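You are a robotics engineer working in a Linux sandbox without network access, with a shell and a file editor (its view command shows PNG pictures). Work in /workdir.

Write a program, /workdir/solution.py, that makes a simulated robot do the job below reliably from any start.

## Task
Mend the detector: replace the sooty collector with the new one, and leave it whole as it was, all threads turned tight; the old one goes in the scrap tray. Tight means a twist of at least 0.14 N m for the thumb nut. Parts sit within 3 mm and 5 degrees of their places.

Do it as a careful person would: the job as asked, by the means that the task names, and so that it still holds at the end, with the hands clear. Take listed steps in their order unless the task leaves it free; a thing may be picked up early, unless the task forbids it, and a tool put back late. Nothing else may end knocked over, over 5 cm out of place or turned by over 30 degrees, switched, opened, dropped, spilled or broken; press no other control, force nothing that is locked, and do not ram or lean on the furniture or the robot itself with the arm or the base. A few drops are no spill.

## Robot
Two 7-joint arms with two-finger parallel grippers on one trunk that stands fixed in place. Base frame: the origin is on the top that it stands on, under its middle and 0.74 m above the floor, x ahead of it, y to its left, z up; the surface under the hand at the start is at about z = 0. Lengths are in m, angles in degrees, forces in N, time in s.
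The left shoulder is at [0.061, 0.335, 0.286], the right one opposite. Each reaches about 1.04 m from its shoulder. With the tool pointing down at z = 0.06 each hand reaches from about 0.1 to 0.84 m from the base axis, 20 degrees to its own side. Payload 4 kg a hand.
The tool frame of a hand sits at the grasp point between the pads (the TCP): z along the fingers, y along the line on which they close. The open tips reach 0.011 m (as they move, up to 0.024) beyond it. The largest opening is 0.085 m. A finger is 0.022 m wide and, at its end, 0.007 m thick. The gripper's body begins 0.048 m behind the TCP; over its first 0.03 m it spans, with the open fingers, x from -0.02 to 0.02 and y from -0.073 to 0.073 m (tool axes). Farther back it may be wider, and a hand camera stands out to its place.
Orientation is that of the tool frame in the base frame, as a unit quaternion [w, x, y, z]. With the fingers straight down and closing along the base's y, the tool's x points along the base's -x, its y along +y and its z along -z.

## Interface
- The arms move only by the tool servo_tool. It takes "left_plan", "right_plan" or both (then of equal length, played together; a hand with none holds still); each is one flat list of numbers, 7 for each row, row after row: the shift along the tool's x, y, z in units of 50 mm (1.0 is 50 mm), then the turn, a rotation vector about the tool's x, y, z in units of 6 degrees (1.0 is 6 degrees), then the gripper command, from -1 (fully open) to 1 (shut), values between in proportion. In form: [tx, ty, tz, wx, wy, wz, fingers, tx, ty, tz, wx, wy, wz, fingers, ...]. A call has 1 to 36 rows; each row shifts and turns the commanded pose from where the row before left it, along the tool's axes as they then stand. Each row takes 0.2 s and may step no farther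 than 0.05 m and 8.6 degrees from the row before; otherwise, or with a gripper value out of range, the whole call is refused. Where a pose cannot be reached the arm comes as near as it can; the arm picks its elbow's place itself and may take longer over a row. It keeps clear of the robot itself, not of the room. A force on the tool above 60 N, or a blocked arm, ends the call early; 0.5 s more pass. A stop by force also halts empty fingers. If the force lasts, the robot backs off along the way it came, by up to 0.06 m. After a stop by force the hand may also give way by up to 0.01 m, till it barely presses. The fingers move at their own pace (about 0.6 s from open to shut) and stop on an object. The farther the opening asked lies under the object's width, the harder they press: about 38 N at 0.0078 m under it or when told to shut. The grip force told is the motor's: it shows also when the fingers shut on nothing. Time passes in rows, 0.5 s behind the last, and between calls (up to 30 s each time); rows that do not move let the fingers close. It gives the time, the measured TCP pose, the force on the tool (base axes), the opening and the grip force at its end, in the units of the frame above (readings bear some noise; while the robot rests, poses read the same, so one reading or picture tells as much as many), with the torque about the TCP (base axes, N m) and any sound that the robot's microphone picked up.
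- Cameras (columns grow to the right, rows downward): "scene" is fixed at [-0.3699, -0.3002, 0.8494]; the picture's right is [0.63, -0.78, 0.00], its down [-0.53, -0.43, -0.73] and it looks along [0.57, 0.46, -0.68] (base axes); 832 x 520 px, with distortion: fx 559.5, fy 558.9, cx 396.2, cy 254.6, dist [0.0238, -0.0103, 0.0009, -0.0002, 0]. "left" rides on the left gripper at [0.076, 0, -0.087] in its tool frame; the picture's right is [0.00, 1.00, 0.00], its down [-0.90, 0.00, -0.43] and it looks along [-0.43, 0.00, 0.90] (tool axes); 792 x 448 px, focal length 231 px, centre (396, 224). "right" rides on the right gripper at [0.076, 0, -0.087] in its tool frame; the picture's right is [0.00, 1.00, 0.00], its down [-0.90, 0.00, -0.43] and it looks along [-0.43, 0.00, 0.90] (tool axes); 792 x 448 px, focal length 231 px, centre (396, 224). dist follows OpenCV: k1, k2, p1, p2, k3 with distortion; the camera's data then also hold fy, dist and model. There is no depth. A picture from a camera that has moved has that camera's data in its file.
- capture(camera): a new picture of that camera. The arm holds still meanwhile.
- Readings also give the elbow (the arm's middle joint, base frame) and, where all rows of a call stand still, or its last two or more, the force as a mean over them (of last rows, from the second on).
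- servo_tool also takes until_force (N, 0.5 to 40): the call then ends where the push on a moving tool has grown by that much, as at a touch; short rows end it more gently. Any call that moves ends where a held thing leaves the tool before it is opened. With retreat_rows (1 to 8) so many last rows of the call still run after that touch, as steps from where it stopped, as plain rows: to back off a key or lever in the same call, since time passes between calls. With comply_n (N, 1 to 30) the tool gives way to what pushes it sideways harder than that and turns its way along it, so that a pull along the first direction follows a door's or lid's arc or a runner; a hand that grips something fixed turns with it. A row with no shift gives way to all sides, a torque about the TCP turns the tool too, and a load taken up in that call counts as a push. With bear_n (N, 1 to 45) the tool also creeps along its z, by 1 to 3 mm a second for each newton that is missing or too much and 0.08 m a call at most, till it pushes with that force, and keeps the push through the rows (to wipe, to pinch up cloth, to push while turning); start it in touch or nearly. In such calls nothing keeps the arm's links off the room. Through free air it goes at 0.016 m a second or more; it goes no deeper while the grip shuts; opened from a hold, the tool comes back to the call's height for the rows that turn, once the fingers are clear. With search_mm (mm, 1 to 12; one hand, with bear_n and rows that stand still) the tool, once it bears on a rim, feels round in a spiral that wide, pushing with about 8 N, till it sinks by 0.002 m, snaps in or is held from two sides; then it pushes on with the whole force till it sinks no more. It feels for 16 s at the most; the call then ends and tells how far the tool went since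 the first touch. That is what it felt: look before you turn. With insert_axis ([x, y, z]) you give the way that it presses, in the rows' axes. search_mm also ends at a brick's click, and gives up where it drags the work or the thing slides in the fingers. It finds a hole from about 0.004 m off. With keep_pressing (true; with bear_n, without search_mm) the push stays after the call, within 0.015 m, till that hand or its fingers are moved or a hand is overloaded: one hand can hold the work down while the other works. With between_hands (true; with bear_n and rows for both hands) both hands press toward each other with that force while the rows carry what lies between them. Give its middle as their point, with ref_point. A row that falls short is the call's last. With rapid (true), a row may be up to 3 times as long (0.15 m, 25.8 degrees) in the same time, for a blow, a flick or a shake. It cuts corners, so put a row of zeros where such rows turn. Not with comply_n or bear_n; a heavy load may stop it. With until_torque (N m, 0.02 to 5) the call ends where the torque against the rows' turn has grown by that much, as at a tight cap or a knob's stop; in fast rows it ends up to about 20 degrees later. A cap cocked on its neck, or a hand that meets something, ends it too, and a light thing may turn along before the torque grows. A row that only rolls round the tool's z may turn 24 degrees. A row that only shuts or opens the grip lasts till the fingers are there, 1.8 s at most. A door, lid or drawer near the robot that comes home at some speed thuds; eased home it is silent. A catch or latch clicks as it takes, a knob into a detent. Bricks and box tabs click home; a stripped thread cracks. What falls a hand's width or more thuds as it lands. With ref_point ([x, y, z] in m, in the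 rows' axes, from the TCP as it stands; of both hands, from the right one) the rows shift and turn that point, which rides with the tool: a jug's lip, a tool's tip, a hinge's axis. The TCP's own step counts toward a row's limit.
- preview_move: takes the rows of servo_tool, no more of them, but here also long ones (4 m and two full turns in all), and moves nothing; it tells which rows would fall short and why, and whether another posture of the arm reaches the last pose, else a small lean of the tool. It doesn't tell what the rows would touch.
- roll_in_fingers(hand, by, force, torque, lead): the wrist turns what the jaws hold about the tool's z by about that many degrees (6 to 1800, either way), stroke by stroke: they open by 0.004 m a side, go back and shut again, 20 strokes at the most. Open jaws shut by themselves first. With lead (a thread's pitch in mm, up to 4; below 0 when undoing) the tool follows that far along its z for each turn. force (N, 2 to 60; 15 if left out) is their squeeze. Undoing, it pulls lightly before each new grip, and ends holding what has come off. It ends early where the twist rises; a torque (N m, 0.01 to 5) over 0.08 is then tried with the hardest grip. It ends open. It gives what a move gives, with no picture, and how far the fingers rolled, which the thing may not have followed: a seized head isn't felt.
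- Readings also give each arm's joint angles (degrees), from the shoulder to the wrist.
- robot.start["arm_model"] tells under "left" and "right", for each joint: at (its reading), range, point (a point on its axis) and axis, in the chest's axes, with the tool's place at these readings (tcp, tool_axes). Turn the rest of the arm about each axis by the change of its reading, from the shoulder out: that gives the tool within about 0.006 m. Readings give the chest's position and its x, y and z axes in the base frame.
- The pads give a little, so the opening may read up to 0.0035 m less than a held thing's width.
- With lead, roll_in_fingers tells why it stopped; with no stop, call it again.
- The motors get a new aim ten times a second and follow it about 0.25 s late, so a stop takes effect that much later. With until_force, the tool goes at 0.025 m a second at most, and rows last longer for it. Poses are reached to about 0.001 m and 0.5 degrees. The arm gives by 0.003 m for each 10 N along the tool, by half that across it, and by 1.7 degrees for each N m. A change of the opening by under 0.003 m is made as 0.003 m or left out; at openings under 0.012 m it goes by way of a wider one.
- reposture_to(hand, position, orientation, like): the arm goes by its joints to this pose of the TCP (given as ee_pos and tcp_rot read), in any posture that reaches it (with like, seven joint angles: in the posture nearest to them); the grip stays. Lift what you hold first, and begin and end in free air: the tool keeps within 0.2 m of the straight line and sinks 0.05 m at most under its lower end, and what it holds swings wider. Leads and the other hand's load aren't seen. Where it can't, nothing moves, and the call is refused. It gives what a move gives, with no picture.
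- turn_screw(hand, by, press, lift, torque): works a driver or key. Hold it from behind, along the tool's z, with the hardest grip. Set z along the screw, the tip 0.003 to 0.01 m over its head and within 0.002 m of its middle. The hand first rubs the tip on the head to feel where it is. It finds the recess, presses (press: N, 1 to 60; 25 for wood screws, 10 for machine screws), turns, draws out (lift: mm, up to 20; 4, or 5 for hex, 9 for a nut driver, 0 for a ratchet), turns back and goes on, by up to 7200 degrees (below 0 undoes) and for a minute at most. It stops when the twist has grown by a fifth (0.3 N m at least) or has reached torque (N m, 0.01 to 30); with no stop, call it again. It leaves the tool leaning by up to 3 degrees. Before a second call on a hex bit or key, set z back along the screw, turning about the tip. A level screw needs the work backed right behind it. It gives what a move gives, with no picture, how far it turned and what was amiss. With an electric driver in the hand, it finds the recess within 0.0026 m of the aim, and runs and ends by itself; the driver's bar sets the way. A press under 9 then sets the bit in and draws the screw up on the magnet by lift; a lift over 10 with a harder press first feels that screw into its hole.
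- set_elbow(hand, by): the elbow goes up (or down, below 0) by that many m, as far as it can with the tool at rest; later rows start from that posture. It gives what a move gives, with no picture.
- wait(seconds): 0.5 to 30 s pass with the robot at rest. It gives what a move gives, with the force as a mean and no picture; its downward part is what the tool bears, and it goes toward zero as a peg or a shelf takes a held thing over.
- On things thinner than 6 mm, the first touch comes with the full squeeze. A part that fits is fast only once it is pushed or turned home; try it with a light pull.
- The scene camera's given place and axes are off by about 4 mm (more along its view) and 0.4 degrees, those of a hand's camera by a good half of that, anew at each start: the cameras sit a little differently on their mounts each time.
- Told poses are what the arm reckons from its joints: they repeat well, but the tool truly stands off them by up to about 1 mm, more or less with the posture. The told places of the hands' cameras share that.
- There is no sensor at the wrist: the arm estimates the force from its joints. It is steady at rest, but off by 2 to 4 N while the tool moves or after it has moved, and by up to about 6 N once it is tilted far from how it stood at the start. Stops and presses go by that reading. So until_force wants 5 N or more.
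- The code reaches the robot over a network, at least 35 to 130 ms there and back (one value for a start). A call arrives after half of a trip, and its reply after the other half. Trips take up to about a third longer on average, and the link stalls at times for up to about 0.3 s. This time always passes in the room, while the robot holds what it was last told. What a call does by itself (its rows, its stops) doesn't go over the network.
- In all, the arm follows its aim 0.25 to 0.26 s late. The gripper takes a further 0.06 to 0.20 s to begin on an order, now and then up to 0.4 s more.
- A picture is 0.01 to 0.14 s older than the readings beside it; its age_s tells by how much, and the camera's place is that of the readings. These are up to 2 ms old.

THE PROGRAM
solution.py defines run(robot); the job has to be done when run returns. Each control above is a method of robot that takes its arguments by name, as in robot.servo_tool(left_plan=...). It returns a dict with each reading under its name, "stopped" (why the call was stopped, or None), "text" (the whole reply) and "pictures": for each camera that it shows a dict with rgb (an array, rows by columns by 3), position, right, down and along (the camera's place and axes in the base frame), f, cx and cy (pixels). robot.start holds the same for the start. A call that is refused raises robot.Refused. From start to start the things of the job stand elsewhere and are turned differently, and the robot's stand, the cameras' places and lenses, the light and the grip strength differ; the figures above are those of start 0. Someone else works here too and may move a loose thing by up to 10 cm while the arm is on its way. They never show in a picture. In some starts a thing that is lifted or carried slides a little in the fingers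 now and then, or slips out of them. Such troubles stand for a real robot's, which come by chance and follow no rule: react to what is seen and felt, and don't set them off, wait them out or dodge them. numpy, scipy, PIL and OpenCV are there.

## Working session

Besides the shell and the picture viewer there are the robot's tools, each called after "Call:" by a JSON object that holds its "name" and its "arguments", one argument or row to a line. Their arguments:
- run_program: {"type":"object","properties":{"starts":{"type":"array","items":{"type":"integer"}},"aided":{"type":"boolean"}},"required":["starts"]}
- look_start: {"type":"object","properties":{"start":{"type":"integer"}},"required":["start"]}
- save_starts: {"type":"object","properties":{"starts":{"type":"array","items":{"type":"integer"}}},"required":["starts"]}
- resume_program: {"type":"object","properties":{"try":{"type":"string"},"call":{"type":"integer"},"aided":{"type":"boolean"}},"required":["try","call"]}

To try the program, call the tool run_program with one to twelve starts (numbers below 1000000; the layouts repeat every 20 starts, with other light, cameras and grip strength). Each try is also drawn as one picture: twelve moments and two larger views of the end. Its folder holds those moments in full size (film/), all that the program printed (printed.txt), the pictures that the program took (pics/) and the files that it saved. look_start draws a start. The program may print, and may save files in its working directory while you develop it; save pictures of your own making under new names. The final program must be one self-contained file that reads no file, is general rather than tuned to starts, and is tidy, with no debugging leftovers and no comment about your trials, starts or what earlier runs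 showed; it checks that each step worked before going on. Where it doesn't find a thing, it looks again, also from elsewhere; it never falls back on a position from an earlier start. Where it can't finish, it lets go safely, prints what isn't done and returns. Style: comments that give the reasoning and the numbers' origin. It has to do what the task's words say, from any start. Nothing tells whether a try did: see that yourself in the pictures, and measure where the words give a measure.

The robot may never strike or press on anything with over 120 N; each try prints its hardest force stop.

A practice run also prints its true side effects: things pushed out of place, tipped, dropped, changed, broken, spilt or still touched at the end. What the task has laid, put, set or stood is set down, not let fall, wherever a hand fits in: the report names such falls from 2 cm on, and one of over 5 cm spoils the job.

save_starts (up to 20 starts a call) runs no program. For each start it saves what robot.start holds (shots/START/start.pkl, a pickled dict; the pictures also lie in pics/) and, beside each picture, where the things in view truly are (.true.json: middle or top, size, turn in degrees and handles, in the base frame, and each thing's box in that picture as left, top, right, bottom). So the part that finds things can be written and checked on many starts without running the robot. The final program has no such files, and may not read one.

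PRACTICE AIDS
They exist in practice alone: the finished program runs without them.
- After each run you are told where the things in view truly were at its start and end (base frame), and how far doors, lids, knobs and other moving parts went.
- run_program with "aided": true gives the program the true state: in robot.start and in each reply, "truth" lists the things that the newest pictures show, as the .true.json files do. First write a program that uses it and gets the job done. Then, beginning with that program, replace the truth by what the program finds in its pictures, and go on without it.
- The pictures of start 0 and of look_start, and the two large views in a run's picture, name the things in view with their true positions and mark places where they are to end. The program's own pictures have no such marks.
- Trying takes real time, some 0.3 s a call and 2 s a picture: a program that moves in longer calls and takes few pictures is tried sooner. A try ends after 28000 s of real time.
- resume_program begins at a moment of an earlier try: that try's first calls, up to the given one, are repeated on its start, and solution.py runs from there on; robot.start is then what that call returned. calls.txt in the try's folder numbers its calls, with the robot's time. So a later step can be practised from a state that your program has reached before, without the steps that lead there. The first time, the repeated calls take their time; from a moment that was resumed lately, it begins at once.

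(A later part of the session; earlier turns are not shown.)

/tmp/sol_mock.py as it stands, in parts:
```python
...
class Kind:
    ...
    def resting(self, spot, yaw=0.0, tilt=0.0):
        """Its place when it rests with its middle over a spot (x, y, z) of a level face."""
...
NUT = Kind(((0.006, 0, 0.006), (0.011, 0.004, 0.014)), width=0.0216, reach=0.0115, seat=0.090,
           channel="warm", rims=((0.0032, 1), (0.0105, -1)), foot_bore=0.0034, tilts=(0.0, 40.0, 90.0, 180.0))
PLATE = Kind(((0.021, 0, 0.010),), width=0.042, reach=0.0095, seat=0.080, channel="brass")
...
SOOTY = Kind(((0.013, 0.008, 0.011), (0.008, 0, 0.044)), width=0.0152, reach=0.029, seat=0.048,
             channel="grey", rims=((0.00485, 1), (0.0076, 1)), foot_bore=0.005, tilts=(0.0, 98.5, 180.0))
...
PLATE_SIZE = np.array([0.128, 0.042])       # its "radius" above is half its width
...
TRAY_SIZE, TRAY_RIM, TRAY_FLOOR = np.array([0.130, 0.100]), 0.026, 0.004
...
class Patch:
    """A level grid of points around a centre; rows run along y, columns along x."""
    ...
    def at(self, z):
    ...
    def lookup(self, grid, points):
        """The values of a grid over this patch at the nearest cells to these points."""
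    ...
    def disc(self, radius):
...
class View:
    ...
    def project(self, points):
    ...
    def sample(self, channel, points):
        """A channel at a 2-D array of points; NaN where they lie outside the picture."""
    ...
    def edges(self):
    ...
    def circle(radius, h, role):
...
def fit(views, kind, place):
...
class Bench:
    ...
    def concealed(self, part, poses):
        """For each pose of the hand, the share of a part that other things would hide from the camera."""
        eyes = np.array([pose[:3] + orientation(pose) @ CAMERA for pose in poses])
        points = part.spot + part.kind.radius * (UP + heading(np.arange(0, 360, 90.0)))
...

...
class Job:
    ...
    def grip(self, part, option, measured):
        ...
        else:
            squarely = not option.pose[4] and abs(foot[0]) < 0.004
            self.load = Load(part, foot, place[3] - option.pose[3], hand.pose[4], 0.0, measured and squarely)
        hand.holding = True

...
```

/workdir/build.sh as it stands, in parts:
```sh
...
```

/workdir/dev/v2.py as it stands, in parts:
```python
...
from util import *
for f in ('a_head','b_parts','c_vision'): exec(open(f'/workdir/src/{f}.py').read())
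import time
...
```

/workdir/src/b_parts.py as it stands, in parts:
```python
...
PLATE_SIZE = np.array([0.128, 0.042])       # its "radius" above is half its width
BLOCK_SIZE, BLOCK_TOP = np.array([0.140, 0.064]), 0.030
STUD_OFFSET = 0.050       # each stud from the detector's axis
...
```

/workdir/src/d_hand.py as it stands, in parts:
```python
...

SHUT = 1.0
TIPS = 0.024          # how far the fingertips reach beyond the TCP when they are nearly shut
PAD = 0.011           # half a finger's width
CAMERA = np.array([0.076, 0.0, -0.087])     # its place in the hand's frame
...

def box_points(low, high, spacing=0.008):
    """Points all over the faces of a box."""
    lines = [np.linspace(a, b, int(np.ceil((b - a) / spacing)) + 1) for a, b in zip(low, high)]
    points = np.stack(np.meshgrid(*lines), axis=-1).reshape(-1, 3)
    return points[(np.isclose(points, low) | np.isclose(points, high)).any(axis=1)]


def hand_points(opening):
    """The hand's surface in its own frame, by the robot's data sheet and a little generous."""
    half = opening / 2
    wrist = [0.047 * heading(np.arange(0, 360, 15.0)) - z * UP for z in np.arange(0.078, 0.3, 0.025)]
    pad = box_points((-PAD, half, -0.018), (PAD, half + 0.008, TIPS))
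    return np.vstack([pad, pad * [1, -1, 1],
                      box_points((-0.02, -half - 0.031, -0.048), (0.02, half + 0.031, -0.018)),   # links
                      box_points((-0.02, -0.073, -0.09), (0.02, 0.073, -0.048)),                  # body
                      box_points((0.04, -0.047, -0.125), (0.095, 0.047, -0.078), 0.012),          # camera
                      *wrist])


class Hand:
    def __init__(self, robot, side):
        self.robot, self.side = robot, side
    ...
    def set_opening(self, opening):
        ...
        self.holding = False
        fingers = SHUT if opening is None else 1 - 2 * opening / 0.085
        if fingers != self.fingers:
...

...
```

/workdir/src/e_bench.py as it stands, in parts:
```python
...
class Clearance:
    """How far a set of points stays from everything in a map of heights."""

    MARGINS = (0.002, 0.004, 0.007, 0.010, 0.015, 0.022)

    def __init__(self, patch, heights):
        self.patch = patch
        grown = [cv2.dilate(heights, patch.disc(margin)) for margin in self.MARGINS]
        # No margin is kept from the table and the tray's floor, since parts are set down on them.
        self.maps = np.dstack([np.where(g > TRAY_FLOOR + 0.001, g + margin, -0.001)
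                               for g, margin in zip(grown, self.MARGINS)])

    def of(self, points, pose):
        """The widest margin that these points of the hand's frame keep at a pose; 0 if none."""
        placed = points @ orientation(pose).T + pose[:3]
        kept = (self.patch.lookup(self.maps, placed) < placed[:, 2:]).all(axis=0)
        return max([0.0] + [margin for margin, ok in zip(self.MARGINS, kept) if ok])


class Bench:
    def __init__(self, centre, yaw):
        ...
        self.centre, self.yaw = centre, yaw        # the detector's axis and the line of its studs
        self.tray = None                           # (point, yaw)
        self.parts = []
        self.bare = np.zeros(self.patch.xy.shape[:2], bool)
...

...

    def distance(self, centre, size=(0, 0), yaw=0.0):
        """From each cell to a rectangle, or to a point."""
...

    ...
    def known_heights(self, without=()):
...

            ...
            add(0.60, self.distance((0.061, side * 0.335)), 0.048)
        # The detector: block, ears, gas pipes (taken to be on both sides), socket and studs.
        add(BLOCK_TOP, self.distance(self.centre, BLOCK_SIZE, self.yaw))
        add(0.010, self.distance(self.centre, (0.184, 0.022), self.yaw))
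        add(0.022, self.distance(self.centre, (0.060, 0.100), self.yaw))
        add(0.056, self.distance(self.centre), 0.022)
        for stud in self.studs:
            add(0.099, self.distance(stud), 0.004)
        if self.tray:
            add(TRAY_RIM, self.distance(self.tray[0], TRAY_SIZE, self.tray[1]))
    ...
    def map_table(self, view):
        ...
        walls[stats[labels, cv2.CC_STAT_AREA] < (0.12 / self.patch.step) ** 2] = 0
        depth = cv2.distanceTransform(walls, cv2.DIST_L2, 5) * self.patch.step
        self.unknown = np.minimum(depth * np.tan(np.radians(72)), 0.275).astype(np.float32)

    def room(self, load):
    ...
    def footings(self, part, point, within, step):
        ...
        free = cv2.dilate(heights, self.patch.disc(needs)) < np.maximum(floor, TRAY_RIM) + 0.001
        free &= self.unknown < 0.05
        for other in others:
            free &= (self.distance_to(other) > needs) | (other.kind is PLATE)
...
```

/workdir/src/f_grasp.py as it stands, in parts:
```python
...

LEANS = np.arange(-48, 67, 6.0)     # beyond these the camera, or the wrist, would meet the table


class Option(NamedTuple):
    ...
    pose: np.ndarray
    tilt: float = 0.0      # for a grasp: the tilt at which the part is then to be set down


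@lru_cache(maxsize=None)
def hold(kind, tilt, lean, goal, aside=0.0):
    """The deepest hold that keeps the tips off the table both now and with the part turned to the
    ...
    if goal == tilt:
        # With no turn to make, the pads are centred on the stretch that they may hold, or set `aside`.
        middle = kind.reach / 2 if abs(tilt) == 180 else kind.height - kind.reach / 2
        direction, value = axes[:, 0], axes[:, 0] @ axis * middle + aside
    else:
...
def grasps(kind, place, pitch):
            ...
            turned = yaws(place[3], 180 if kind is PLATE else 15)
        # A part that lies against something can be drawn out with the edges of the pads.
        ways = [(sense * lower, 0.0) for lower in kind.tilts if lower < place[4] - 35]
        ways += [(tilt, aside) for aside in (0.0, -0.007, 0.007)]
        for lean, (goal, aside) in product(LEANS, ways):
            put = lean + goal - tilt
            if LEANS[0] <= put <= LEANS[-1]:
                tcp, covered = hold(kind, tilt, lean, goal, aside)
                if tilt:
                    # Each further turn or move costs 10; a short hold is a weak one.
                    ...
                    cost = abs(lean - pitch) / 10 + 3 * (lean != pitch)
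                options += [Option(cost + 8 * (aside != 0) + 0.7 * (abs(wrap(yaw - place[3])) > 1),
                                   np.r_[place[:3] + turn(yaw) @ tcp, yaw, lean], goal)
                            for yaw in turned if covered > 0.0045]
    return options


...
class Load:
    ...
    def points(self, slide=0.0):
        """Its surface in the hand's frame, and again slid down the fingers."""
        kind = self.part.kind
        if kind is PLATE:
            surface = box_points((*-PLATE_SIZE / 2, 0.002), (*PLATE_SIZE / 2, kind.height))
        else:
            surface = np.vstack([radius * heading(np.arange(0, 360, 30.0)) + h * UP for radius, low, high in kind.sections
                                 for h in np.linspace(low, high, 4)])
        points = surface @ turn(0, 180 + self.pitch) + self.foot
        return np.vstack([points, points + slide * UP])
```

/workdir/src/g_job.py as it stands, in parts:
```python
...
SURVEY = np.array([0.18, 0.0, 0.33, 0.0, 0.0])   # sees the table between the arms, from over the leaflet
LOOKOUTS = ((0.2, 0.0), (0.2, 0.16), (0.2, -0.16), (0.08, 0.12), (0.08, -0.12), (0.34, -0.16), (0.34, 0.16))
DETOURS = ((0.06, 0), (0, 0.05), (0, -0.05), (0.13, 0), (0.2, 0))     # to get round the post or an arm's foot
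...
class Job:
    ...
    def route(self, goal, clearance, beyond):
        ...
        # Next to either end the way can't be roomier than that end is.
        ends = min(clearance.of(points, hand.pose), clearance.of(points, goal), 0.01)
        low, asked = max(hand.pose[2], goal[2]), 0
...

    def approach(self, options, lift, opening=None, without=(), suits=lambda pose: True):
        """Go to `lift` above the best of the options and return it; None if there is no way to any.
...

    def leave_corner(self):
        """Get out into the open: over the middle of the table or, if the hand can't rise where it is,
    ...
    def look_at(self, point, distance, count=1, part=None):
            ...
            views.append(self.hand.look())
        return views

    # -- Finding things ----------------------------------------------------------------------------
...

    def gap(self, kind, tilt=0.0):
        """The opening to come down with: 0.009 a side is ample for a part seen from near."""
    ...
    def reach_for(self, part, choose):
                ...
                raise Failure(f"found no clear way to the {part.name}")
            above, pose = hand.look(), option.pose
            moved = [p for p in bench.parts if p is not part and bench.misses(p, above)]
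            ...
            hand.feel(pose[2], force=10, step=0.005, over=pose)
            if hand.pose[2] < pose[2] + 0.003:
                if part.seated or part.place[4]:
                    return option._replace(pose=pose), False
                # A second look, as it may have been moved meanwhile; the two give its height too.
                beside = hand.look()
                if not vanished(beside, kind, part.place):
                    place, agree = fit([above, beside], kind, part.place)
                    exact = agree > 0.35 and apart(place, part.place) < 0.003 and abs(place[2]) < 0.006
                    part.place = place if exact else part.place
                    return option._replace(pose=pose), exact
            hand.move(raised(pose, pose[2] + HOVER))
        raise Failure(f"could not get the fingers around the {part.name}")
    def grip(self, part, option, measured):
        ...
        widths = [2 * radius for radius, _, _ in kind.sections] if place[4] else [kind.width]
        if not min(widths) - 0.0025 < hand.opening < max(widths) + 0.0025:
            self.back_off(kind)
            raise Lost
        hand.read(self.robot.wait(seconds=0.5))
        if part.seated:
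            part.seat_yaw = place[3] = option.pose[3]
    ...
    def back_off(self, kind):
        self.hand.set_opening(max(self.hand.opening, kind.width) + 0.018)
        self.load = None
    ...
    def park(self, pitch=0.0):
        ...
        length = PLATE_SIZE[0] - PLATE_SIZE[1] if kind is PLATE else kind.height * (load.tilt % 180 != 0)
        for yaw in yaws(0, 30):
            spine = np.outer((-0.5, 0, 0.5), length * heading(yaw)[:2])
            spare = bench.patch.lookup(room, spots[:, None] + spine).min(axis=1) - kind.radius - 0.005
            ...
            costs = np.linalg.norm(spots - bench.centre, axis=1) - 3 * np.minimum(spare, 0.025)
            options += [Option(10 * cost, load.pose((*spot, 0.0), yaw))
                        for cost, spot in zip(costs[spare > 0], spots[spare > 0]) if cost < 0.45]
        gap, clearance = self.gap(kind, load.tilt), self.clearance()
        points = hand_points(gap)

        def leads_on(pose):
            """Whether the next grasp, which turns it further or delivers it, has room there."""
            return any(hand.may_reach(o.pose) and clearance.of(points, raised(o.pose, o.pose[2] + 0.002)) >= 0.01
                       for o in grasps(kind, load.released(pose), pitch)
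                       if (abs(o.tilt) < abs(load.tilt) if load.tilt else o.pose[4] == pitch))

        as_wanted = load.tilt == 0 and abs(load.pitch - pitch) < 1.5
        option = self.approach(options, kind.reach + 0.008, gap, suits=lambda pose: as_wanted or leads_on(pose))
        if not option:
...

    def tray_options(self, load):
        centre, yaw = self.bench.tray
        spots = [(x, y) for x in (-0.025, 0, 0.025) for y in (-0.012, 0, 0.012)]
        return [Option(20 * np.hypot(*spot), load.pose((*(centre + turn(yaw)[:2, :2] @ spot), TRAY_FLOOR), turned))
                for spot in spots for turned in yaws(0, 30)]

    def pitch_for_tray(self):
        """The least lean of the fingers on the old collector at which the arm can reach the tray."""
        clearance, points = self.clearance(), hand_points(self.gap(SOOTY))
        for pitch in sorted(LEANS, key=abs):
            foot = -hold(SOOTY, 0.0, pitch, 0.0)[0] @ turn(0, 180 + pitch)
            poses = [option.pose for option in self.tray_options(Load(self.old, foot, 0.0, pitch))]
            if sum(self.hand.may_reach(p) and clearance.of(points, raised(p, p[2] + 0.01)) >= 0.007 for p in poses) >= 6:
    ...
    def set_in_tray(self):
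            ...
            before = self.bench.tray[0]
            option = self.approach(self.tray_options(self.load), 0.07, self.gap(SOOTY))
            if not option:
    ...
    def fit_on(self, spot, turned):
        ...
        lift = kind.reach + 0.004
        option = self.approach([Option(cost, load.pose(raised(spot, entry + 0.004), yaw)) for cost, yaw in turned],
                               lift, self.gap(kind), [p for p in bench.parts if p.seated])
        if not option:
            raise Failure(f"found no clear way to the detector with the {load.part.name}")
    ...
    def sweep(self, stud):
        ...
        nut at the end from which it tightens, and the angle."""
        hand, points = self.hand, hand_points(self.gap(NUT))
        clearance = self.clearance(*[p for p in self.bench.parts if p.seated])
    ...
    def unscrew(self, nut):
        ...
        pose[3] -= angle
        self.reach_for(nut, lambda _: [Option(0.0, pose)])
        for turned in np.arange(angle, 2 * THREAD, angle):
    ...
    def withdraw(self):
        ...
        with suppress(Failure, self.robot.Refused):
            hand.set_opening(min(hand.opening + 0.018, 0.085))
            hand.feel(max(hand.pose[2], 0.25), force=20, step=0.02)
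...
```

```bash
cd /workdir; cat > /tmp/p2.py <<'E'
import sys; sys.path.insert(0,'/workdir/dev')
import mock; from mock import *
ims=[]
for n in (0,15,6,19,2,7):
    r,job=make(n)
    keep={}
    fd=job.find_detector
    def f(): keep['v']=fd(); return keep['v']
    job.find_detector=f
    job.search=lambda *a:None
    job.survey(); b=job.bench; v=keep['v']
    c=(0.22,0.14) if n!=19 else (-0.05,-0.12)
    P=S.Patch(c,0.2,0.0008); uv=np.float32(v.project(P.at(0.0)))
    im=np.clip(cv2.remap(v.rgb,uv[...,0],uv[...,1],cv2.INTER_CUBIC)*130,0,255).astype(np.uint8)[:,:,::-1].copy()
    u=b.patch.lookup(b.unknown,P.at(0.0))
    for lev,col in ((0.001,(0,0,255)),(0.03,(0,255,0))):
        m=np.uint8(u>lev); e=m-cv2.erode(m,np.ones((3,3))); im[e>0]=col
    ims.append(im)
grid(ims,3)
E
python /tmp/p2.py
```

```text
(no output)
```

View /tmp/a.png

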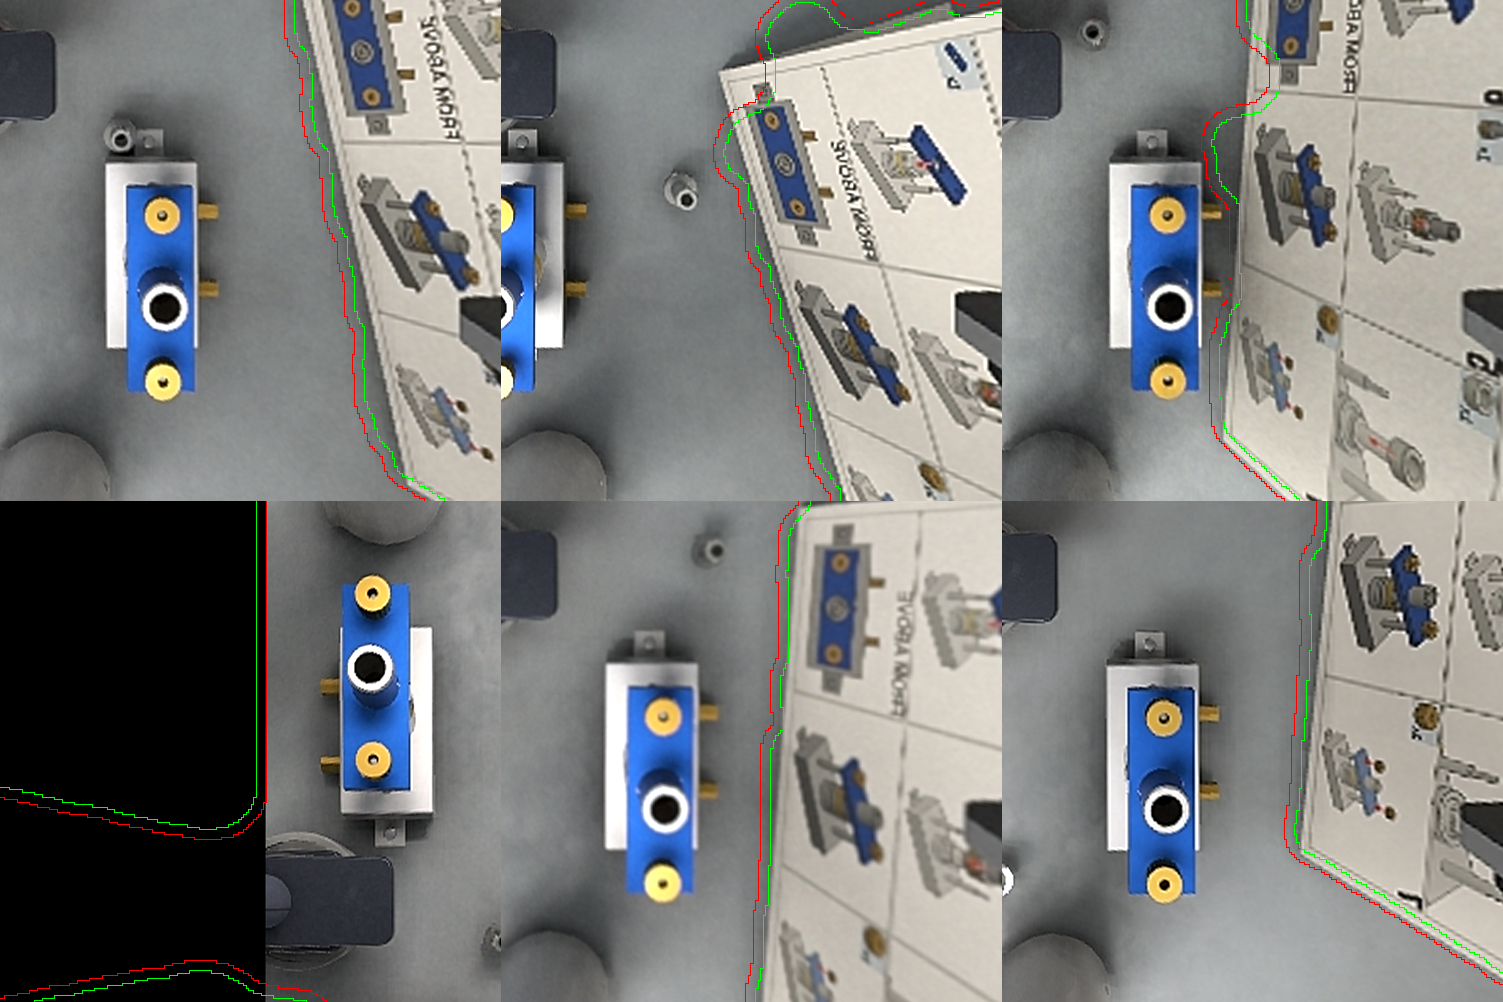

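```bash
cd /workdir; cp -r src /tmp/src_030; cat > /tmp/e1.py <<'E'
import re
def sub(f,a,b,cnt=1):
    s=open(f).read(); assert s.count(a)>=1,(f,a); assert cnt!=1 or s.count(a)==1,(f,a,s.count(a)); open(f,'w').write(s.replace(a,b))
B,C,D,E,F,G=[f'/workdir/src/{n}.py' for n in ('b_parts','c_vision','d_hand','e_bench','f_grasp','g_job')]
A='/workdir/src/a_head.py'
E
cat > /tmp/e2.py <<'E'
exec(open('/tmp/e1.py').read())
# ---- surfaces
sub(D,'''def box_points(low, high, spacing=0.008):
    """Points all over the faces of a box."""
    lines = [np.linspace(a, b, int(np.ceil((b - a) / spacing)) + 1) for a, b in zip(low, high)]
    points = np.stack(np.meshgrid(*lines), axis=-1).reshape(-1, 3)
    return points[(np.isclose(points, low) | np.isclose(points, high)).any(axis=1)]


def hand_points(opening):
    """The hand's surface in its own frame, by the robot's data sheet and a little generous."""
''','''def box_points(low, high, spacing=0.008):
    """Points all over the faces of a box."""
    lines = [np.linspace(a, b, int(np.ceil((b - a) / spacing)) + 1) for a, b in zip(low, high)]
    points = np.stack(np.meshgrid(*lines), axis=-1).reshape(-1, 3)
    return points[(np.isclose(points, low) | np.isclose(points, high)).any(axis=1)]


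@lru_cache(maxsize=None)
def part_points(kind):
    """A part's surface in its own frame."""
    if kind is PLATE:
        return box_points((*-PLATE_SIZE / 2, 0.002), (*PLATE_SIZE / 2, kind.height))
    return np.vstack([radius * heading(np.arange(0, 360, 30.0)) + h * UP
                      for radius, low, high in kind.sections for h in np.linspace(low, high, 4)])


@lru_cache(maxsize=200)
def hand_points(opening):
    """The hand's surface in its own frame, by the robot's data sheet and a little generous.
    The pads are drawn 0.006 thicker inward, as nothing else may get between them and a part."""
''')
sub(D,"box_points((-PAD, half, -0.018), (PAD, half + 0.008, TIPS))","box_points((-PAD, half - 0.006, -0.018), (PAD, half + 0.008, TIPS))")
sub(D,"fingers = SHUT if opening is None else 1 - 2 * opening / 0.085","fingers = SHUT if opening is None else 1 - 2 * min(opening / WIDEST, 1)")
sub(D,"SHUT = 1.0\n","SHUT = 1.0\nWIDEST = 0.085\n")
sub(G,"hand.set_opening(min(hand.opening + 0.018, 0.085))","hand.set_opening(hand.opening + 2 * PLAY)")
sub(F,'''        kind = self.part.kind
        if kind is PLATE:
            surface = box_points((*-PLATE_SIZE / 2, 0.002), (*PLATE_SIZE / 2, kind.height))
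        else:
            surface = np.vstack([radius * heading(np.arange(0, 360, 30.0)) + h * UP for radius, low, high in kind.sections
                                 for h in np.linspace(low, high, 4)])
        points = surface @ turn(0, 180 + self.pitch) + self.foot
''','''        points = part_points(self.part.kind) @ turn(0, 180 + self.pitch) + self.foot
''')
# ---- clearance
sub(E,'''    """How far a set of points stays from everything in a map of heights."""

    MARGINS = (0.002, 0.004, 0.007, 0.010, 0.015, 0.022)

    def __init__(self, patch, heights):
        self.patch = patch
        grown = [cv2.dilate(heights, patch.disc(margin)) for margin in self.MARGINS]
        # No margin is kept from the table and the tray's floor, since parts are set down on them.
        self.maps = np.dstack([np.where(g > TRAY_FLOOR + 0.001, g + margin, -0.001)
                               for g, margin in zip(grown, self.MARGINS)])

    def of(self, points, pose):
        """The widest margin that these points of the hand's frame keep at a pose; 0 if none."""
        placed = points @ orientation(pose).T + pose[:3]
        kept = (self.patch.lookup(self.maps, placed) < placed[:, 2:]).all(axis=0)
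        return max([0.0] + [margin for margin, ok in zip(self.MARGINS, kept) if ok])
''','''    """How far a set of points stays from everything in a map of heights."""

    # Margins, and what each adds to the cost of a pose. The first two are within the map's error.
    COSTS = {-0.004: 22, 0.0: 13, 0.002: 7.5, 0.004: 3.8, 0.007: 2.1, 0.010: 1.5, 0.015: 1}

    def __init__(self, patch, heights):
        self.patch = patch
        grown = [(cv2.dilate if margin > 0 else cv2.erode)(heights, patch.disc(abs(margin))) for margin in self.COSTS]
        # No margin is kept from the table and the tray's floor, since parts are set down on them.
        self.maps = np.dstack([np.where(g > TRAY_FLOOR + 0.001, g + max(margin, 0), -0.001)
                               for g, margin in zip(grown, self.COSTS)])

    def of(self, points, pose):
        """The widest margin that these points of the hand's frame keep at a pose."""
        placed = points @ orientation(pose).T + pose[:3]
        kept = (self.patch.lookup(self.maps, placed) < placed[:, 2:]).all(axis=0)
        return max([-np.inf] + [margin for margin, ok in zip(self.COSTS, kept) if ok])
''')
# ---- map
sub(E,'''        self.tray = None                           # (point, yaw)
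''','''        self.pipes = self.pipes_on(1) + self.pipes_on(-1)      # till it is seen which side has them
        self.tray = None                           # (point, yaw)
''')
sub(E,'''    def distance(self, centre, size=(0, 0), yaw=0.0):''','''    def pipes_on(self, side):
        """The middles of the two brass gas pipes, if they stick out of this side of the block."""
        return [self.centre + turn(self.yaw)[:2, :2] @ (along, side * 0.042) for along in (-0.03, 0.03)]

    def find_pipes(self, views):
        def brass(pipes):
            return sum(np.nansum(view.sample("brass", np.c_[pipes, [0.016] * 2][None])) for view in views)

        self.pipes = max(map(self.pipes_on, (1, -1)), key=brass)

    def distance(self, centre, size=(0, 0), yaw=0.0):''')
sub(E,'''        # The detector: block, ears, gas pipes (taken to be on both sides), socket and studs.
''','''        # The detector: block, ears, socket, gas pipes and studs.
''')
sub(E,'''        add(0.022, self.distance(self.centre, (0.060, 0.100), self.yaw))
        add(0.056, self.distance(self.centre), 0.022)
''','''        add(0.056, self.distance(self.centre), 0.022)
        for pipe in self.pipes:
            add(0.021, self.distance(pipe, (0.011, 0.018), self.yaw))
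''')
sub(B,"np.array([0.140, 0.064]), 0.030","np.array([0.140, 0.066]), 0.030")
sub(E,'''        depth = cv2.distanceTransform(walls, cv2.DIST_L2, 5) * self.patch.step
        self.unknown = np.minimum(depth * np.tan(np.radians(72)), 0.275).astype(np.float32)
''','''        # Blur and shadow end the plain table at least 0.008 before a wall's foot.
        depth = cv2.distanceTransform(walls, cv2.DIST_L2, 5) * self.patch.step - 0.008
        self.unknown = np.clip(depth * np.tan(np.radians(73)), 0, 0.275).astype(np.float32)
''')
sub(E,"        free &= self.unknown < 0.05\n","        free &= self.unknown < 0.03\n")
sub(G,'''                    return views
        raise Failure("could not make out''','''                    bench.find_pipes(views)
                    return views
        raise Failure("could not make out''')
# ---- grasps
sub(F,'''    tilt: float = 0.0      # for a grasp: the tilt at which the part is then to be set down


@lru_cache(maxsize=None)
def hold(kind, tilt, lean, goal, aside=0.0):''','''    gap: float = 0.0       # the opening that has to fit in there, if not the present one
    tilt: float = 0.0      # for a grasp: the tilt at which the part is then to be set down
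    rough: bool = False    # for a grasp: only good for moving the part to free table


def gap_for(kind, tilt=0.0):
    return (2 * kind.radius if tilt else kind.width) + 2 * PLAY


@lru_cache(maxsize=None)
def hold(kind, tilt, lean, goal):''')
sub(F,"LEANS = np.arange(-48, 67, 6.0)     # beyond these the camera, or the wrist, would meet the table\n",
"LEANS = np.arange(-48, 67, 6.0)     # beyond these the camera, or the wrist, would meet the table\nPLAY = 0.009                        # between a part and each open finger; ample for one seen from near\n")
sub(F,"the stretch that they may hold, or set `aside`.","the stretch that they may hold.")
sub(F,"axes[:, 0] @ axis * middle + aside","axes[:, 0] @ axis * middle")
sub(F,'''        # A part that lies against something can be drawn out with the edges of the pads.
        ways = [(sense * lower, 0.0) for lower in kind.tilts if lower < place[4] - 35]
        ways += [(tilt, aside) for aside in (0.0, -0.007, 0.007)]
        for lean, (goal, aside) in product(LEANS, ways):
''','''        for lean, goal in product(LEANS, [sense * lower for lower in kind.tilts if lower < place[4] - 35] + [tilt]):
''')
sub(F,"hold(kind, tilt, lean, goal, aside)\n","hold(kind, tilt, lean, goal)\n")
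sub(F,'''                options += [Option(cost + 8 * (aside != 0) + 0.7 * (abs(wrap(yaw - place[3])) > 1),
                                   np.r_[place[:3] + turn(yaw) @ tcp, yaw, lean], goal)
                            for yaw in turned if covered > 0.0045]
    return options
''','''                options += [Option(cost + 0.7 * (abs(wrap(yaw - place[3])) > 1),
                                   np.r_[place[:3] + turn(yaw) @ tcp, yaw, lean], gap_for(kind, tilt), goal)
                            for yaw in turned if covered > 0.0045]
    return options


def rough_grasps(kind, place):
    """Ways to get hold of a cornered part: from any side, and if need be with little play, with
    only the ends of the pads or with their edges."""
    surface, spot = part_points(kind) @ turn(*place[3:]).T + place[:3], kind.spot(place)
    top, lying = surface[:, 2].max(), place[4] % 180 != 0
    aim = raised(spot, (spot[2] + top) / 2 if lying else top - 0.007)
    options = []
    for yaw, lean, depth in product(yaws(place[3]), LEANS[::2], (0.010, 0.003)):
        axes, (cos, sin) = turn(yaw, 180 + lean), heading(lean)[:2]
        width = 2 * np.abs((surface[surface[:, 2] > aim[2] - 0.012] - aim) @ axes[:, 1]).max()
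        # The jaws turn a part that they meet askew, which takes room; along or across it stays put.
        askew = abs(np.sin(np.radians(2 * (yaw - place[3])))) * (lying or kind is PLATE)
        for aside, play in product((0.0, -0.007, 0.007), (PLAY, 0.004)):
            # How far the tips pass the aim, with their lower corner 0.0015 over what the part rests on.
            past = min(depth, (aim[2] - spot[2] - 0.0015 - PAD * abs(sin) + aside * sin) / cos)
            if past > 0.002 and width + 2 * play < WIDEST:
                cost = 3 * askew + 4 * (aside != 0) + 2 * (play != PLAY) + 0.012 / past + abs(lean) / 30
                pose = np.r_[aim + axes @ (aside, 0, past - TIPS), yaw, lean]
                options.append(Option(cost, pose, round(width + 2 * play, 3), place[4], rough=True))
    return options
''')
# ---- job
s=open(G).read()
a=s.index("    def approach(self"); b=s.index("    def leave_corner")
s=s[:a]+'''    def approach(self, options, lift, without=(), suits=lambda pose: True):
        """Go to `lift` above the best of the options and return it; None if there is no way to any."""
        hand, near, way = self.hand, self.clearance(*without), self.clearance()
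        load = self.load.points() if self.load else np.empty((0, 3))
        ranked, ruled_out, tries = [], np.empty((0, 5)), 0
        for option in options:
            pose = option.pose
            if hand.may_reach(pose):
                points = np.vstack([hand_points(option.gap or hand.opening), load])
                low, high = (near.of(points, raised(pose, pose[2] + dz)) for dz in (0.002, lift))
                # The fingers feel their way down, so for a cornered part they may try where the map has no room.
                if low > (-1 if option.rough else 0) and high > 0:
                    strain = max(abs(hand.wrist_turn(pose)) - 110, 0) / 60
                    turning = abs(pose[3] - hand.pose[3]) / (200 if self.load else 400)
                    ranked.append((option.cost + Clearance.COSTS[min(low, high)] + strain + turning, option))
        for _, option in sorted(ranked, key=lambda entry: entry[0]):
            pose = option.pose
            # What is next to a pose that failed will hardly do better.
            if tries < 60 and not (np.abs(ruled_out - pose) < (0.015, 0.015, 0.015, 14, 10)).all(axis=1).any():
                ruled_out = np.vstack([ruled_out, pose])
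                if suits(pose):
                    tries += 1
                    # A pose from which the hand couldn't rise again, as under the other arm, is a trap.
                    corners = self.route(raised(pose, pose[2] + lift), way, [pose, raised(pose, max(pose[2], 0.18))])
                    if corners:
                        self.came_from = hand.pose
                        hand.move(*corners)
                        return option
        return self.approach(options, lift, without, suits) if tries and self.leave_corner() else None

'''+s[b:]
a=s.index("    def gap(self"); b=s.index("            above, pose = hand.look(), option.pose")
s=s[:a]+'''    def hover(self, part, options, blocked):
        """Go above the best of these grasps, or else above a rough one. Sides from which the camera
        couldn't see the part count against a grasp, as do the poses at which the fingers were `blocked`."""
        bench = self.bench

        def weighed(grasps):
            concealed = bench.concealed(part, [raised(o.pose, o.pose[2] + HOVER) for o in grasps]) if grasps else []
            return [o._replace(cost=o.cost + 3 * share + 8 * sum(abs(wrap(o.pose[3] - p[3], 180)) < 25 for p in blocked))
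                    for o, share in zip(grasps, concealed)]

        # What is on the stack sits so close to the other parts there that the map can't tell them apart.
        perched = part.seated or any(apart(part.place, seat) < 0.01 for seat in bench.seats(part))
        without = [part] + [p for p in bench.parts if p.seated and perched]
        self.hand.set_opening(gap_for(part.kind, part.place[4]))
        option = len(blocked) < 2 or part.seated
        option = option and self.approach(options if part.seated else weighed(options), HOVER, without)
        if not (option or part.seated):
            option = self.approach(weighed(rough_grasps(part.kind, part.place)), HOVER, without)
        if not option:
            raise Failure(f"found no clear way to the {part.name}")
        self.hand.set_opening(option.gap)
        return option

    def reach_for(self, part, choose):
        """Bring the open fingers down around a part in one of the ways that `choose` gives for its
        place. Returns that option and whether the part was measured well."""
        hand, bench, kind, settled, blocked = self.hand, self.bench, part.kind, False, []
        for _ in range(9):
            planned = part.place
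            option = self.hover(part, choose(planned), blocked)
'''+s[b:]
open(G,'w').write(s)
sub(G,'''            if hand.pose[2] < pose[2] + 0.003:
                if part.seated or part.place[4]:
                    return option._replace(pose=pose), False
                # A second look, as it may have been moved meanwhile; the two give its height too.
                beside = hand.look()
                if not vanished(beside, kind, part.place):
                    place, agree = fit([above, beside], kind, part.place)
                    exact = agree > 0.35 and apart(place, part.place) < 0.003 and abs(place[2]) < 0.006
                    part.place = place if exact else part.place
                    return option._replace(pose=pose), exact
''','''            if hand.pose[2] > pose[2] + 0.003:
                blocked, settled = blocked + [pose], False
            elif part.seated or part.place[4] or option.rough:
                return option._replace(pose=pose), False
            else:
                # A second look, as it may have been moved meanwhile; the two give its height too.
                beside = hand.look()
                if not vanished(beside, kind, part.place):
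                    place, agree = fit([above, beside], kind, part.place)
                    exact = agree > 0.35 and apart(place, part.place) < 0.003 and abs(place[2]) < 0.006
                    part.place = place if exact else part.place
                    return option._replace(pose=pose), exact
''')
sub(G,'''        if not min(widths) - 0.0025 < hand.opening < max(widths) + 0.0025:
            self.back_off(kind)
            raise Lost
        hand.read(self.robot.wait(seconds=0.5))
''','''        least, most = (0.008, option.gap) if option.rough else (min(widths) - 0.0025, max(widths) + 0.0025)
        if not least < hand.opening < most:
            self.back_off(kind)
            raise Lost
        hand.read(self.robot.wait(seconds=0.5))
        if option.rough and place[4]:
            # Whether the jaws have turned it or hold it by its ends, its middle is where it was.
            place = kind.resting(part.spot, option.pose[3], place[4])
''')
sub(G,"self.hand.set_opening(max(self.hand.opening, kind.width) + 0.018)","self.hand.set_opening(max(self.hand.opening, kind.width) + 2 * PLAY)")
sub(G,'''        for yaw in yaws(0, 30):
            spine''','''        gap, clearance = max(gap_for(kind, load.tilt), hand.opening + 2 * PLAY), self.clearance()
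        for yaw in yaws(0, 30):
            spine''')
sub(G,"load.pose((*spot, 0.0), yaw))","load.pose((*spot, 0.0), yaw), gap)")
sub(G,'''        gap, clearance = self.gap(kind, load.tilt), self.clearance()
        points = hand_points(gap)

''','''
''')
sub(G,'''            return any(hand.may_reach(o.pose) and clearance.of(points, raised(o.pose, o.pose[2] + 0.002)) >= 0.01
''','''            return any(hand.may_reach(o.pose)
                       and clearance.of(hand_points(o.gap), raised(o.pose, o.pose[2] + 0.002)) >= 0.01
''')
sub(G,"kind.reach + 0.008, gap, suits","kind.reach + 0.008, suits")
sub(G,'''        return [Option(20 * np.hypot(*spot), load.pose((*(centre + turn(yaw)[:2, :2] @ spot), TRAY_FLOOR), turned))
                for spot in spots for turned in yaws(0, 30)]
''','''        return [Option(20 * np.hypot(*spot), load.pose((*(centre + turn(yaw)[:2, :2] @ spot), TRAY_FLOOR), turned), gap)
                for spot in spots for turned in yaws(0, 30)]
''')
sub(G,"def tray_options(self, load):","def tray_options(self, load, gap):")
sub(G,"hand_points(self.gap(SOOTY))","hand_points(gap_for(SOOTY))")
sub(G,"self.tray_options(Load(self.old, foot, 0.0, pitch))]","self.tray_options(Load(self.old, foot, 0.0, pitch), 0.0)]")
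sub(G,"self.approach(self.tray_options(self.load), 0.07, self.gap(SOOTY))","self.approach(self.tray_options(self.load, self.hand.opening + 2 * PLAY), 0.07)")
sub(G,'''        option = self.approach([Option(cost, load.pose(raised(spot, entry + 0.004), yaw)) for cost, yaw in turned],
                               lift, self.gap(kind), [p for p in bench.parts if p.seated])
''','''        options = [Option(cost, load.pose(raised(spot, entry + 0.004), yaw), gap_for(kind)) for cost, yaw in turned]
        option = self.approach(options, lift, [p for p in bench.parts if p.seated])
''')
sub(G,"hand_points(self.gap(NUT))","hand_points(gap_for(NUT))")
sub(G,"[Option(0.0, pose)]","[Option(0.0, pose, gap_for(NUT))]",2)
sub(G,"LOOKOUTS = ((0.2, 0.0), (0.2, 0.16), (0.2, -0.16), (0.08, 0.12), (0.08, -0.12), (0.34, -0.16), (0.34, 0.16))",
"LOOKOUTS = [(0.2, 0.0)] + [(x, side * y) for x, y in ((0.2, 0.16), (0.08, 0.12), (0.34, 0.16), (0.28, 0.38))\n                           for side in (1, -1)]")
sub(G,"ends = min(clearance.of(points, hand.pose), clearance.of(points, goal), 0.01)","ends = min(clearance.of(points, hand.pose), clearance.of(points, goal), 0.01)")
E
python /tmp/e2.py && ./build.sh && grep -n "self.gap\|Option(" src/g_job.py | cut -c1-150
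```

```text
1660 solution.py
115:        options, views = [Option(*entry) for entry in zip(costs, poses)], []
165:                if self.approach([Option(abs(d) / 20 + dz * 50, np.r_[here[:2], height + dz, middle + turned + d, 0])
397:            options += [Option(10 * cost, load.pose((*spot, 0.0), yaw), gap)
436:        return [Option(20 * np.hypot(*spot), load.pose((*(centre + turn(yaw)[:2, :2] @ spot), TRAY_FLOOR), turned), gap)
492:        options = [Option(cost, load.pose(raised(spot, entry + 0.004), yaw), gap_for(kind)) for cost, yaw in turned]
559:        self.reach_for(nut, lambda _: [Option(0.0, pose, gap_for(NUT))])
613:        self.reach_for(nut, lambda _: [Option(0.0, pose, gap_for(NUT))])
```

```bash
cd /workdir; cat > /tmp/e3.py <<'E'
exec(open('/tmp/e1.py').read())
sub(G,'''            squarely = not option.pose[4] and abs(foot[0]) < 0.004
            self.load = Load(part, foot, place[3] - option.pose[3], hand.pose[4], 0.0, measured and squarely)
''','''            self.load = Load(part, foot, place[3] - option.pose[3], hand.pose[4], 0.0, measured and not option.pose[4])
''')
s=open(G).read()
a=s.index("    def hover(self"); b=s.index("    def reach_for(self")
s=s[:a]+'''    def hover(self, part, options, blocked):
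        """Go above the best of these grasps, or else above a rough one. Sides from which the camera
        couldn't see the part count against a grasp, as do the poses at which the fingers were `blocked`."""
        bench = self.bench
        # The parts of the stack sit so close together that the map can't tell them apart.
        on_stack = part.seated or any(apart(part.place, seat) < 0.01 for seat in bench.seats(part))
        without = [part] + [p for p in bench.parts if p.seated and on_stack]

        def attempt(grasps):
            concealed = bench.concealed(part, [raised(o.pose, o.pose[2] + HOVER) for o in grasps])
            repeats = [sum(abs(wrap(o.pose[3] - pose[3], 180)) < 25 for pose in blocked) for o in grasps]
            extras = 3 * concealed * (not part.seated) + 8 * np.array(repeats)
            return self.approach([o._replace(cost=o.cost + extra) for o, extra in zip(grasps, extras)], HOVER, without)

        self.hand.set_opening(gap_for(part.kind, part.place[4]))
        option = attempt(options) if part.seated or len(blocked) < 2 else None
        if not option and not part.seated:
            option = attempt(rough_grasps(part.kind, part.place))
        if not option:
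            raise Failure(f"found no clear way to the {part.name}")
        self.hand.set_opening(option.gap)
        return option

'''+s[b:]
open(G,'w').write(s)
sub(E,"eyes = np.array([pose[:3] + orientation(pose) @ CAMERA for pose in poses])","eyes = np.reshape([pose[:3] + orientation(pose) @ CAMERA for pose in poses], (-1, 3))")
E
python /tmp/e3.py; cat > dev/dead.py <<'E'
import sys; sys.path.insert(0,'/workdir/dev')
import mock; from mock import *
n=int(sys.argv[1]); r,job=make(n); job.search=lambda *a:None; job.survey(); b=job.bench; hand=job.hand
stage=int(sys.argv[2]) if len(sys.argv)>2 else 1
b.parts=[p for p in b.parts[stage:6]]
C=job.clearance(); H=b.heights(); rng=np.random.default_rng(0)
base=np.dstack([np.clip(H*3000,0,120)]*3).astype(np.uint8); K=3
ims=[]
for kind,tilts in ((S.NUT,(0,90,40,180)),(S.COLLECTOR,(98.5,98.5,0)),(S.CHIMNEY,(90,0)),(S.RING,(0,90))):
    im=cv2.resize(base,None,fx=K,fy=K,interpolation=cv2.INTER_NEAREST); cnt=[0,0,0,0]; t0=time.time()
    while sum(cnt)<120:
        # start in the free and slide till it touches something
        xy=b.centre+rng.uniform(-0.2,0.2,2); tilt=rng.choice(tilts); yaw=rng.uniform(0,360)*(tilt%180!=0); d=S.heading(rng.uniform(0,360))[:2]*0.001
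        z=float(b.patch.lookup(H,xy))
        if not(z==0 or abs(z-S.TRAY_FLOOR)<1e-6 or abs(z-S.BLOCK_TOP)<1e-6): continue
        def hit(xy):
            pl=kind.resting(np.r_[xy,z],yaw,tilt); p=S.part_points(kind)@S.turn(*pl[3:]).T+pl[:3]
            return (b.patch.lookup(H,p)>np.maximum(p[:,2],z)+0.001).any()
        if hit(xy): continue
        for k in range(60):
            if hit(xy+d): break
            xy=xy+d
        else: continue
        if abs(float(b.patch.lookup(H,xy))-z)>1e-6 or xy[0]*(1 if n!=19 else -1)<(-0.08 if n!=19 else -0.4): continue
        pl=kind.resting(np.r_[xy,z],yaw,tilt)
        def best(opts,need):
            m=-1
            for o in sorted(opts,key=lambda o:o.cost):
                if -180<o.pose[3]-hand.pose[3]+hand.wrist_turn(hand.pose)<200 and hand.may_reach(o.pose):
                    P=S.hand_points(o.gap); lo=C.of(P,S.raised(o.pose,o.pose[2]+0.002))
                    if lo>m and C.of(P,S.raised(o.pose,o.pose[2]+0.05))>0: m=lo
                    if m>=need: break
            return m
        c=0
        if best(S.grasps(kind,pl,0.0),0.002)<=0:
            m=best(S.rough_grasps(kind,pl),0.002); c=1 if m>0 else 2 if m>-1 else 3
        cnt[c]+=1
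        q=(xy-b.patch.origin)/b.patch.step*K; e=S.heading(yaw)[:2]*kind.height/2/b.patch.step*K*(tilt%180!=0)
        col=((0,200,0),(255,200,0),(0,200,255),(0,0,255))[c]
        cv2.line(im,tuple(np.int32(q-e).tolist()),tuple(np.int32(q+e).tolist()),col,1); cv2.circle(im,tuple(np.int32(q).tolist()),3,col,-1)
    print(n,kind.width,cnt,round(time.time()-t0))
    q=np.int32((b.centre-b.patch.origin)/b.patch.step*K); ims.append(im[q[1]-360:q[1]+360,q[0]-360:q[0]+360])
grid(ims,2,f'/tmp/dead{n}.png')
E
(python dev/dead.py 0 & python dev/dead.py 6; wait)
```

```text
0 0.0216 [15, 51, 22, 32] 23
0 0.0152 [34, 54, 16, 16] 20
0 0.028 [72, 42, 2, 4] 7
0 0.0292 [51, 41, 11, 17] 15
6 0.0216 [5, 33, 27, 55] 28
6 0.0152 [23, 41, 22, 34] 26
6 0.028 [60, 39, 10, 11] 10
6 0.0292 [19, 42, 21, 38] 22
```

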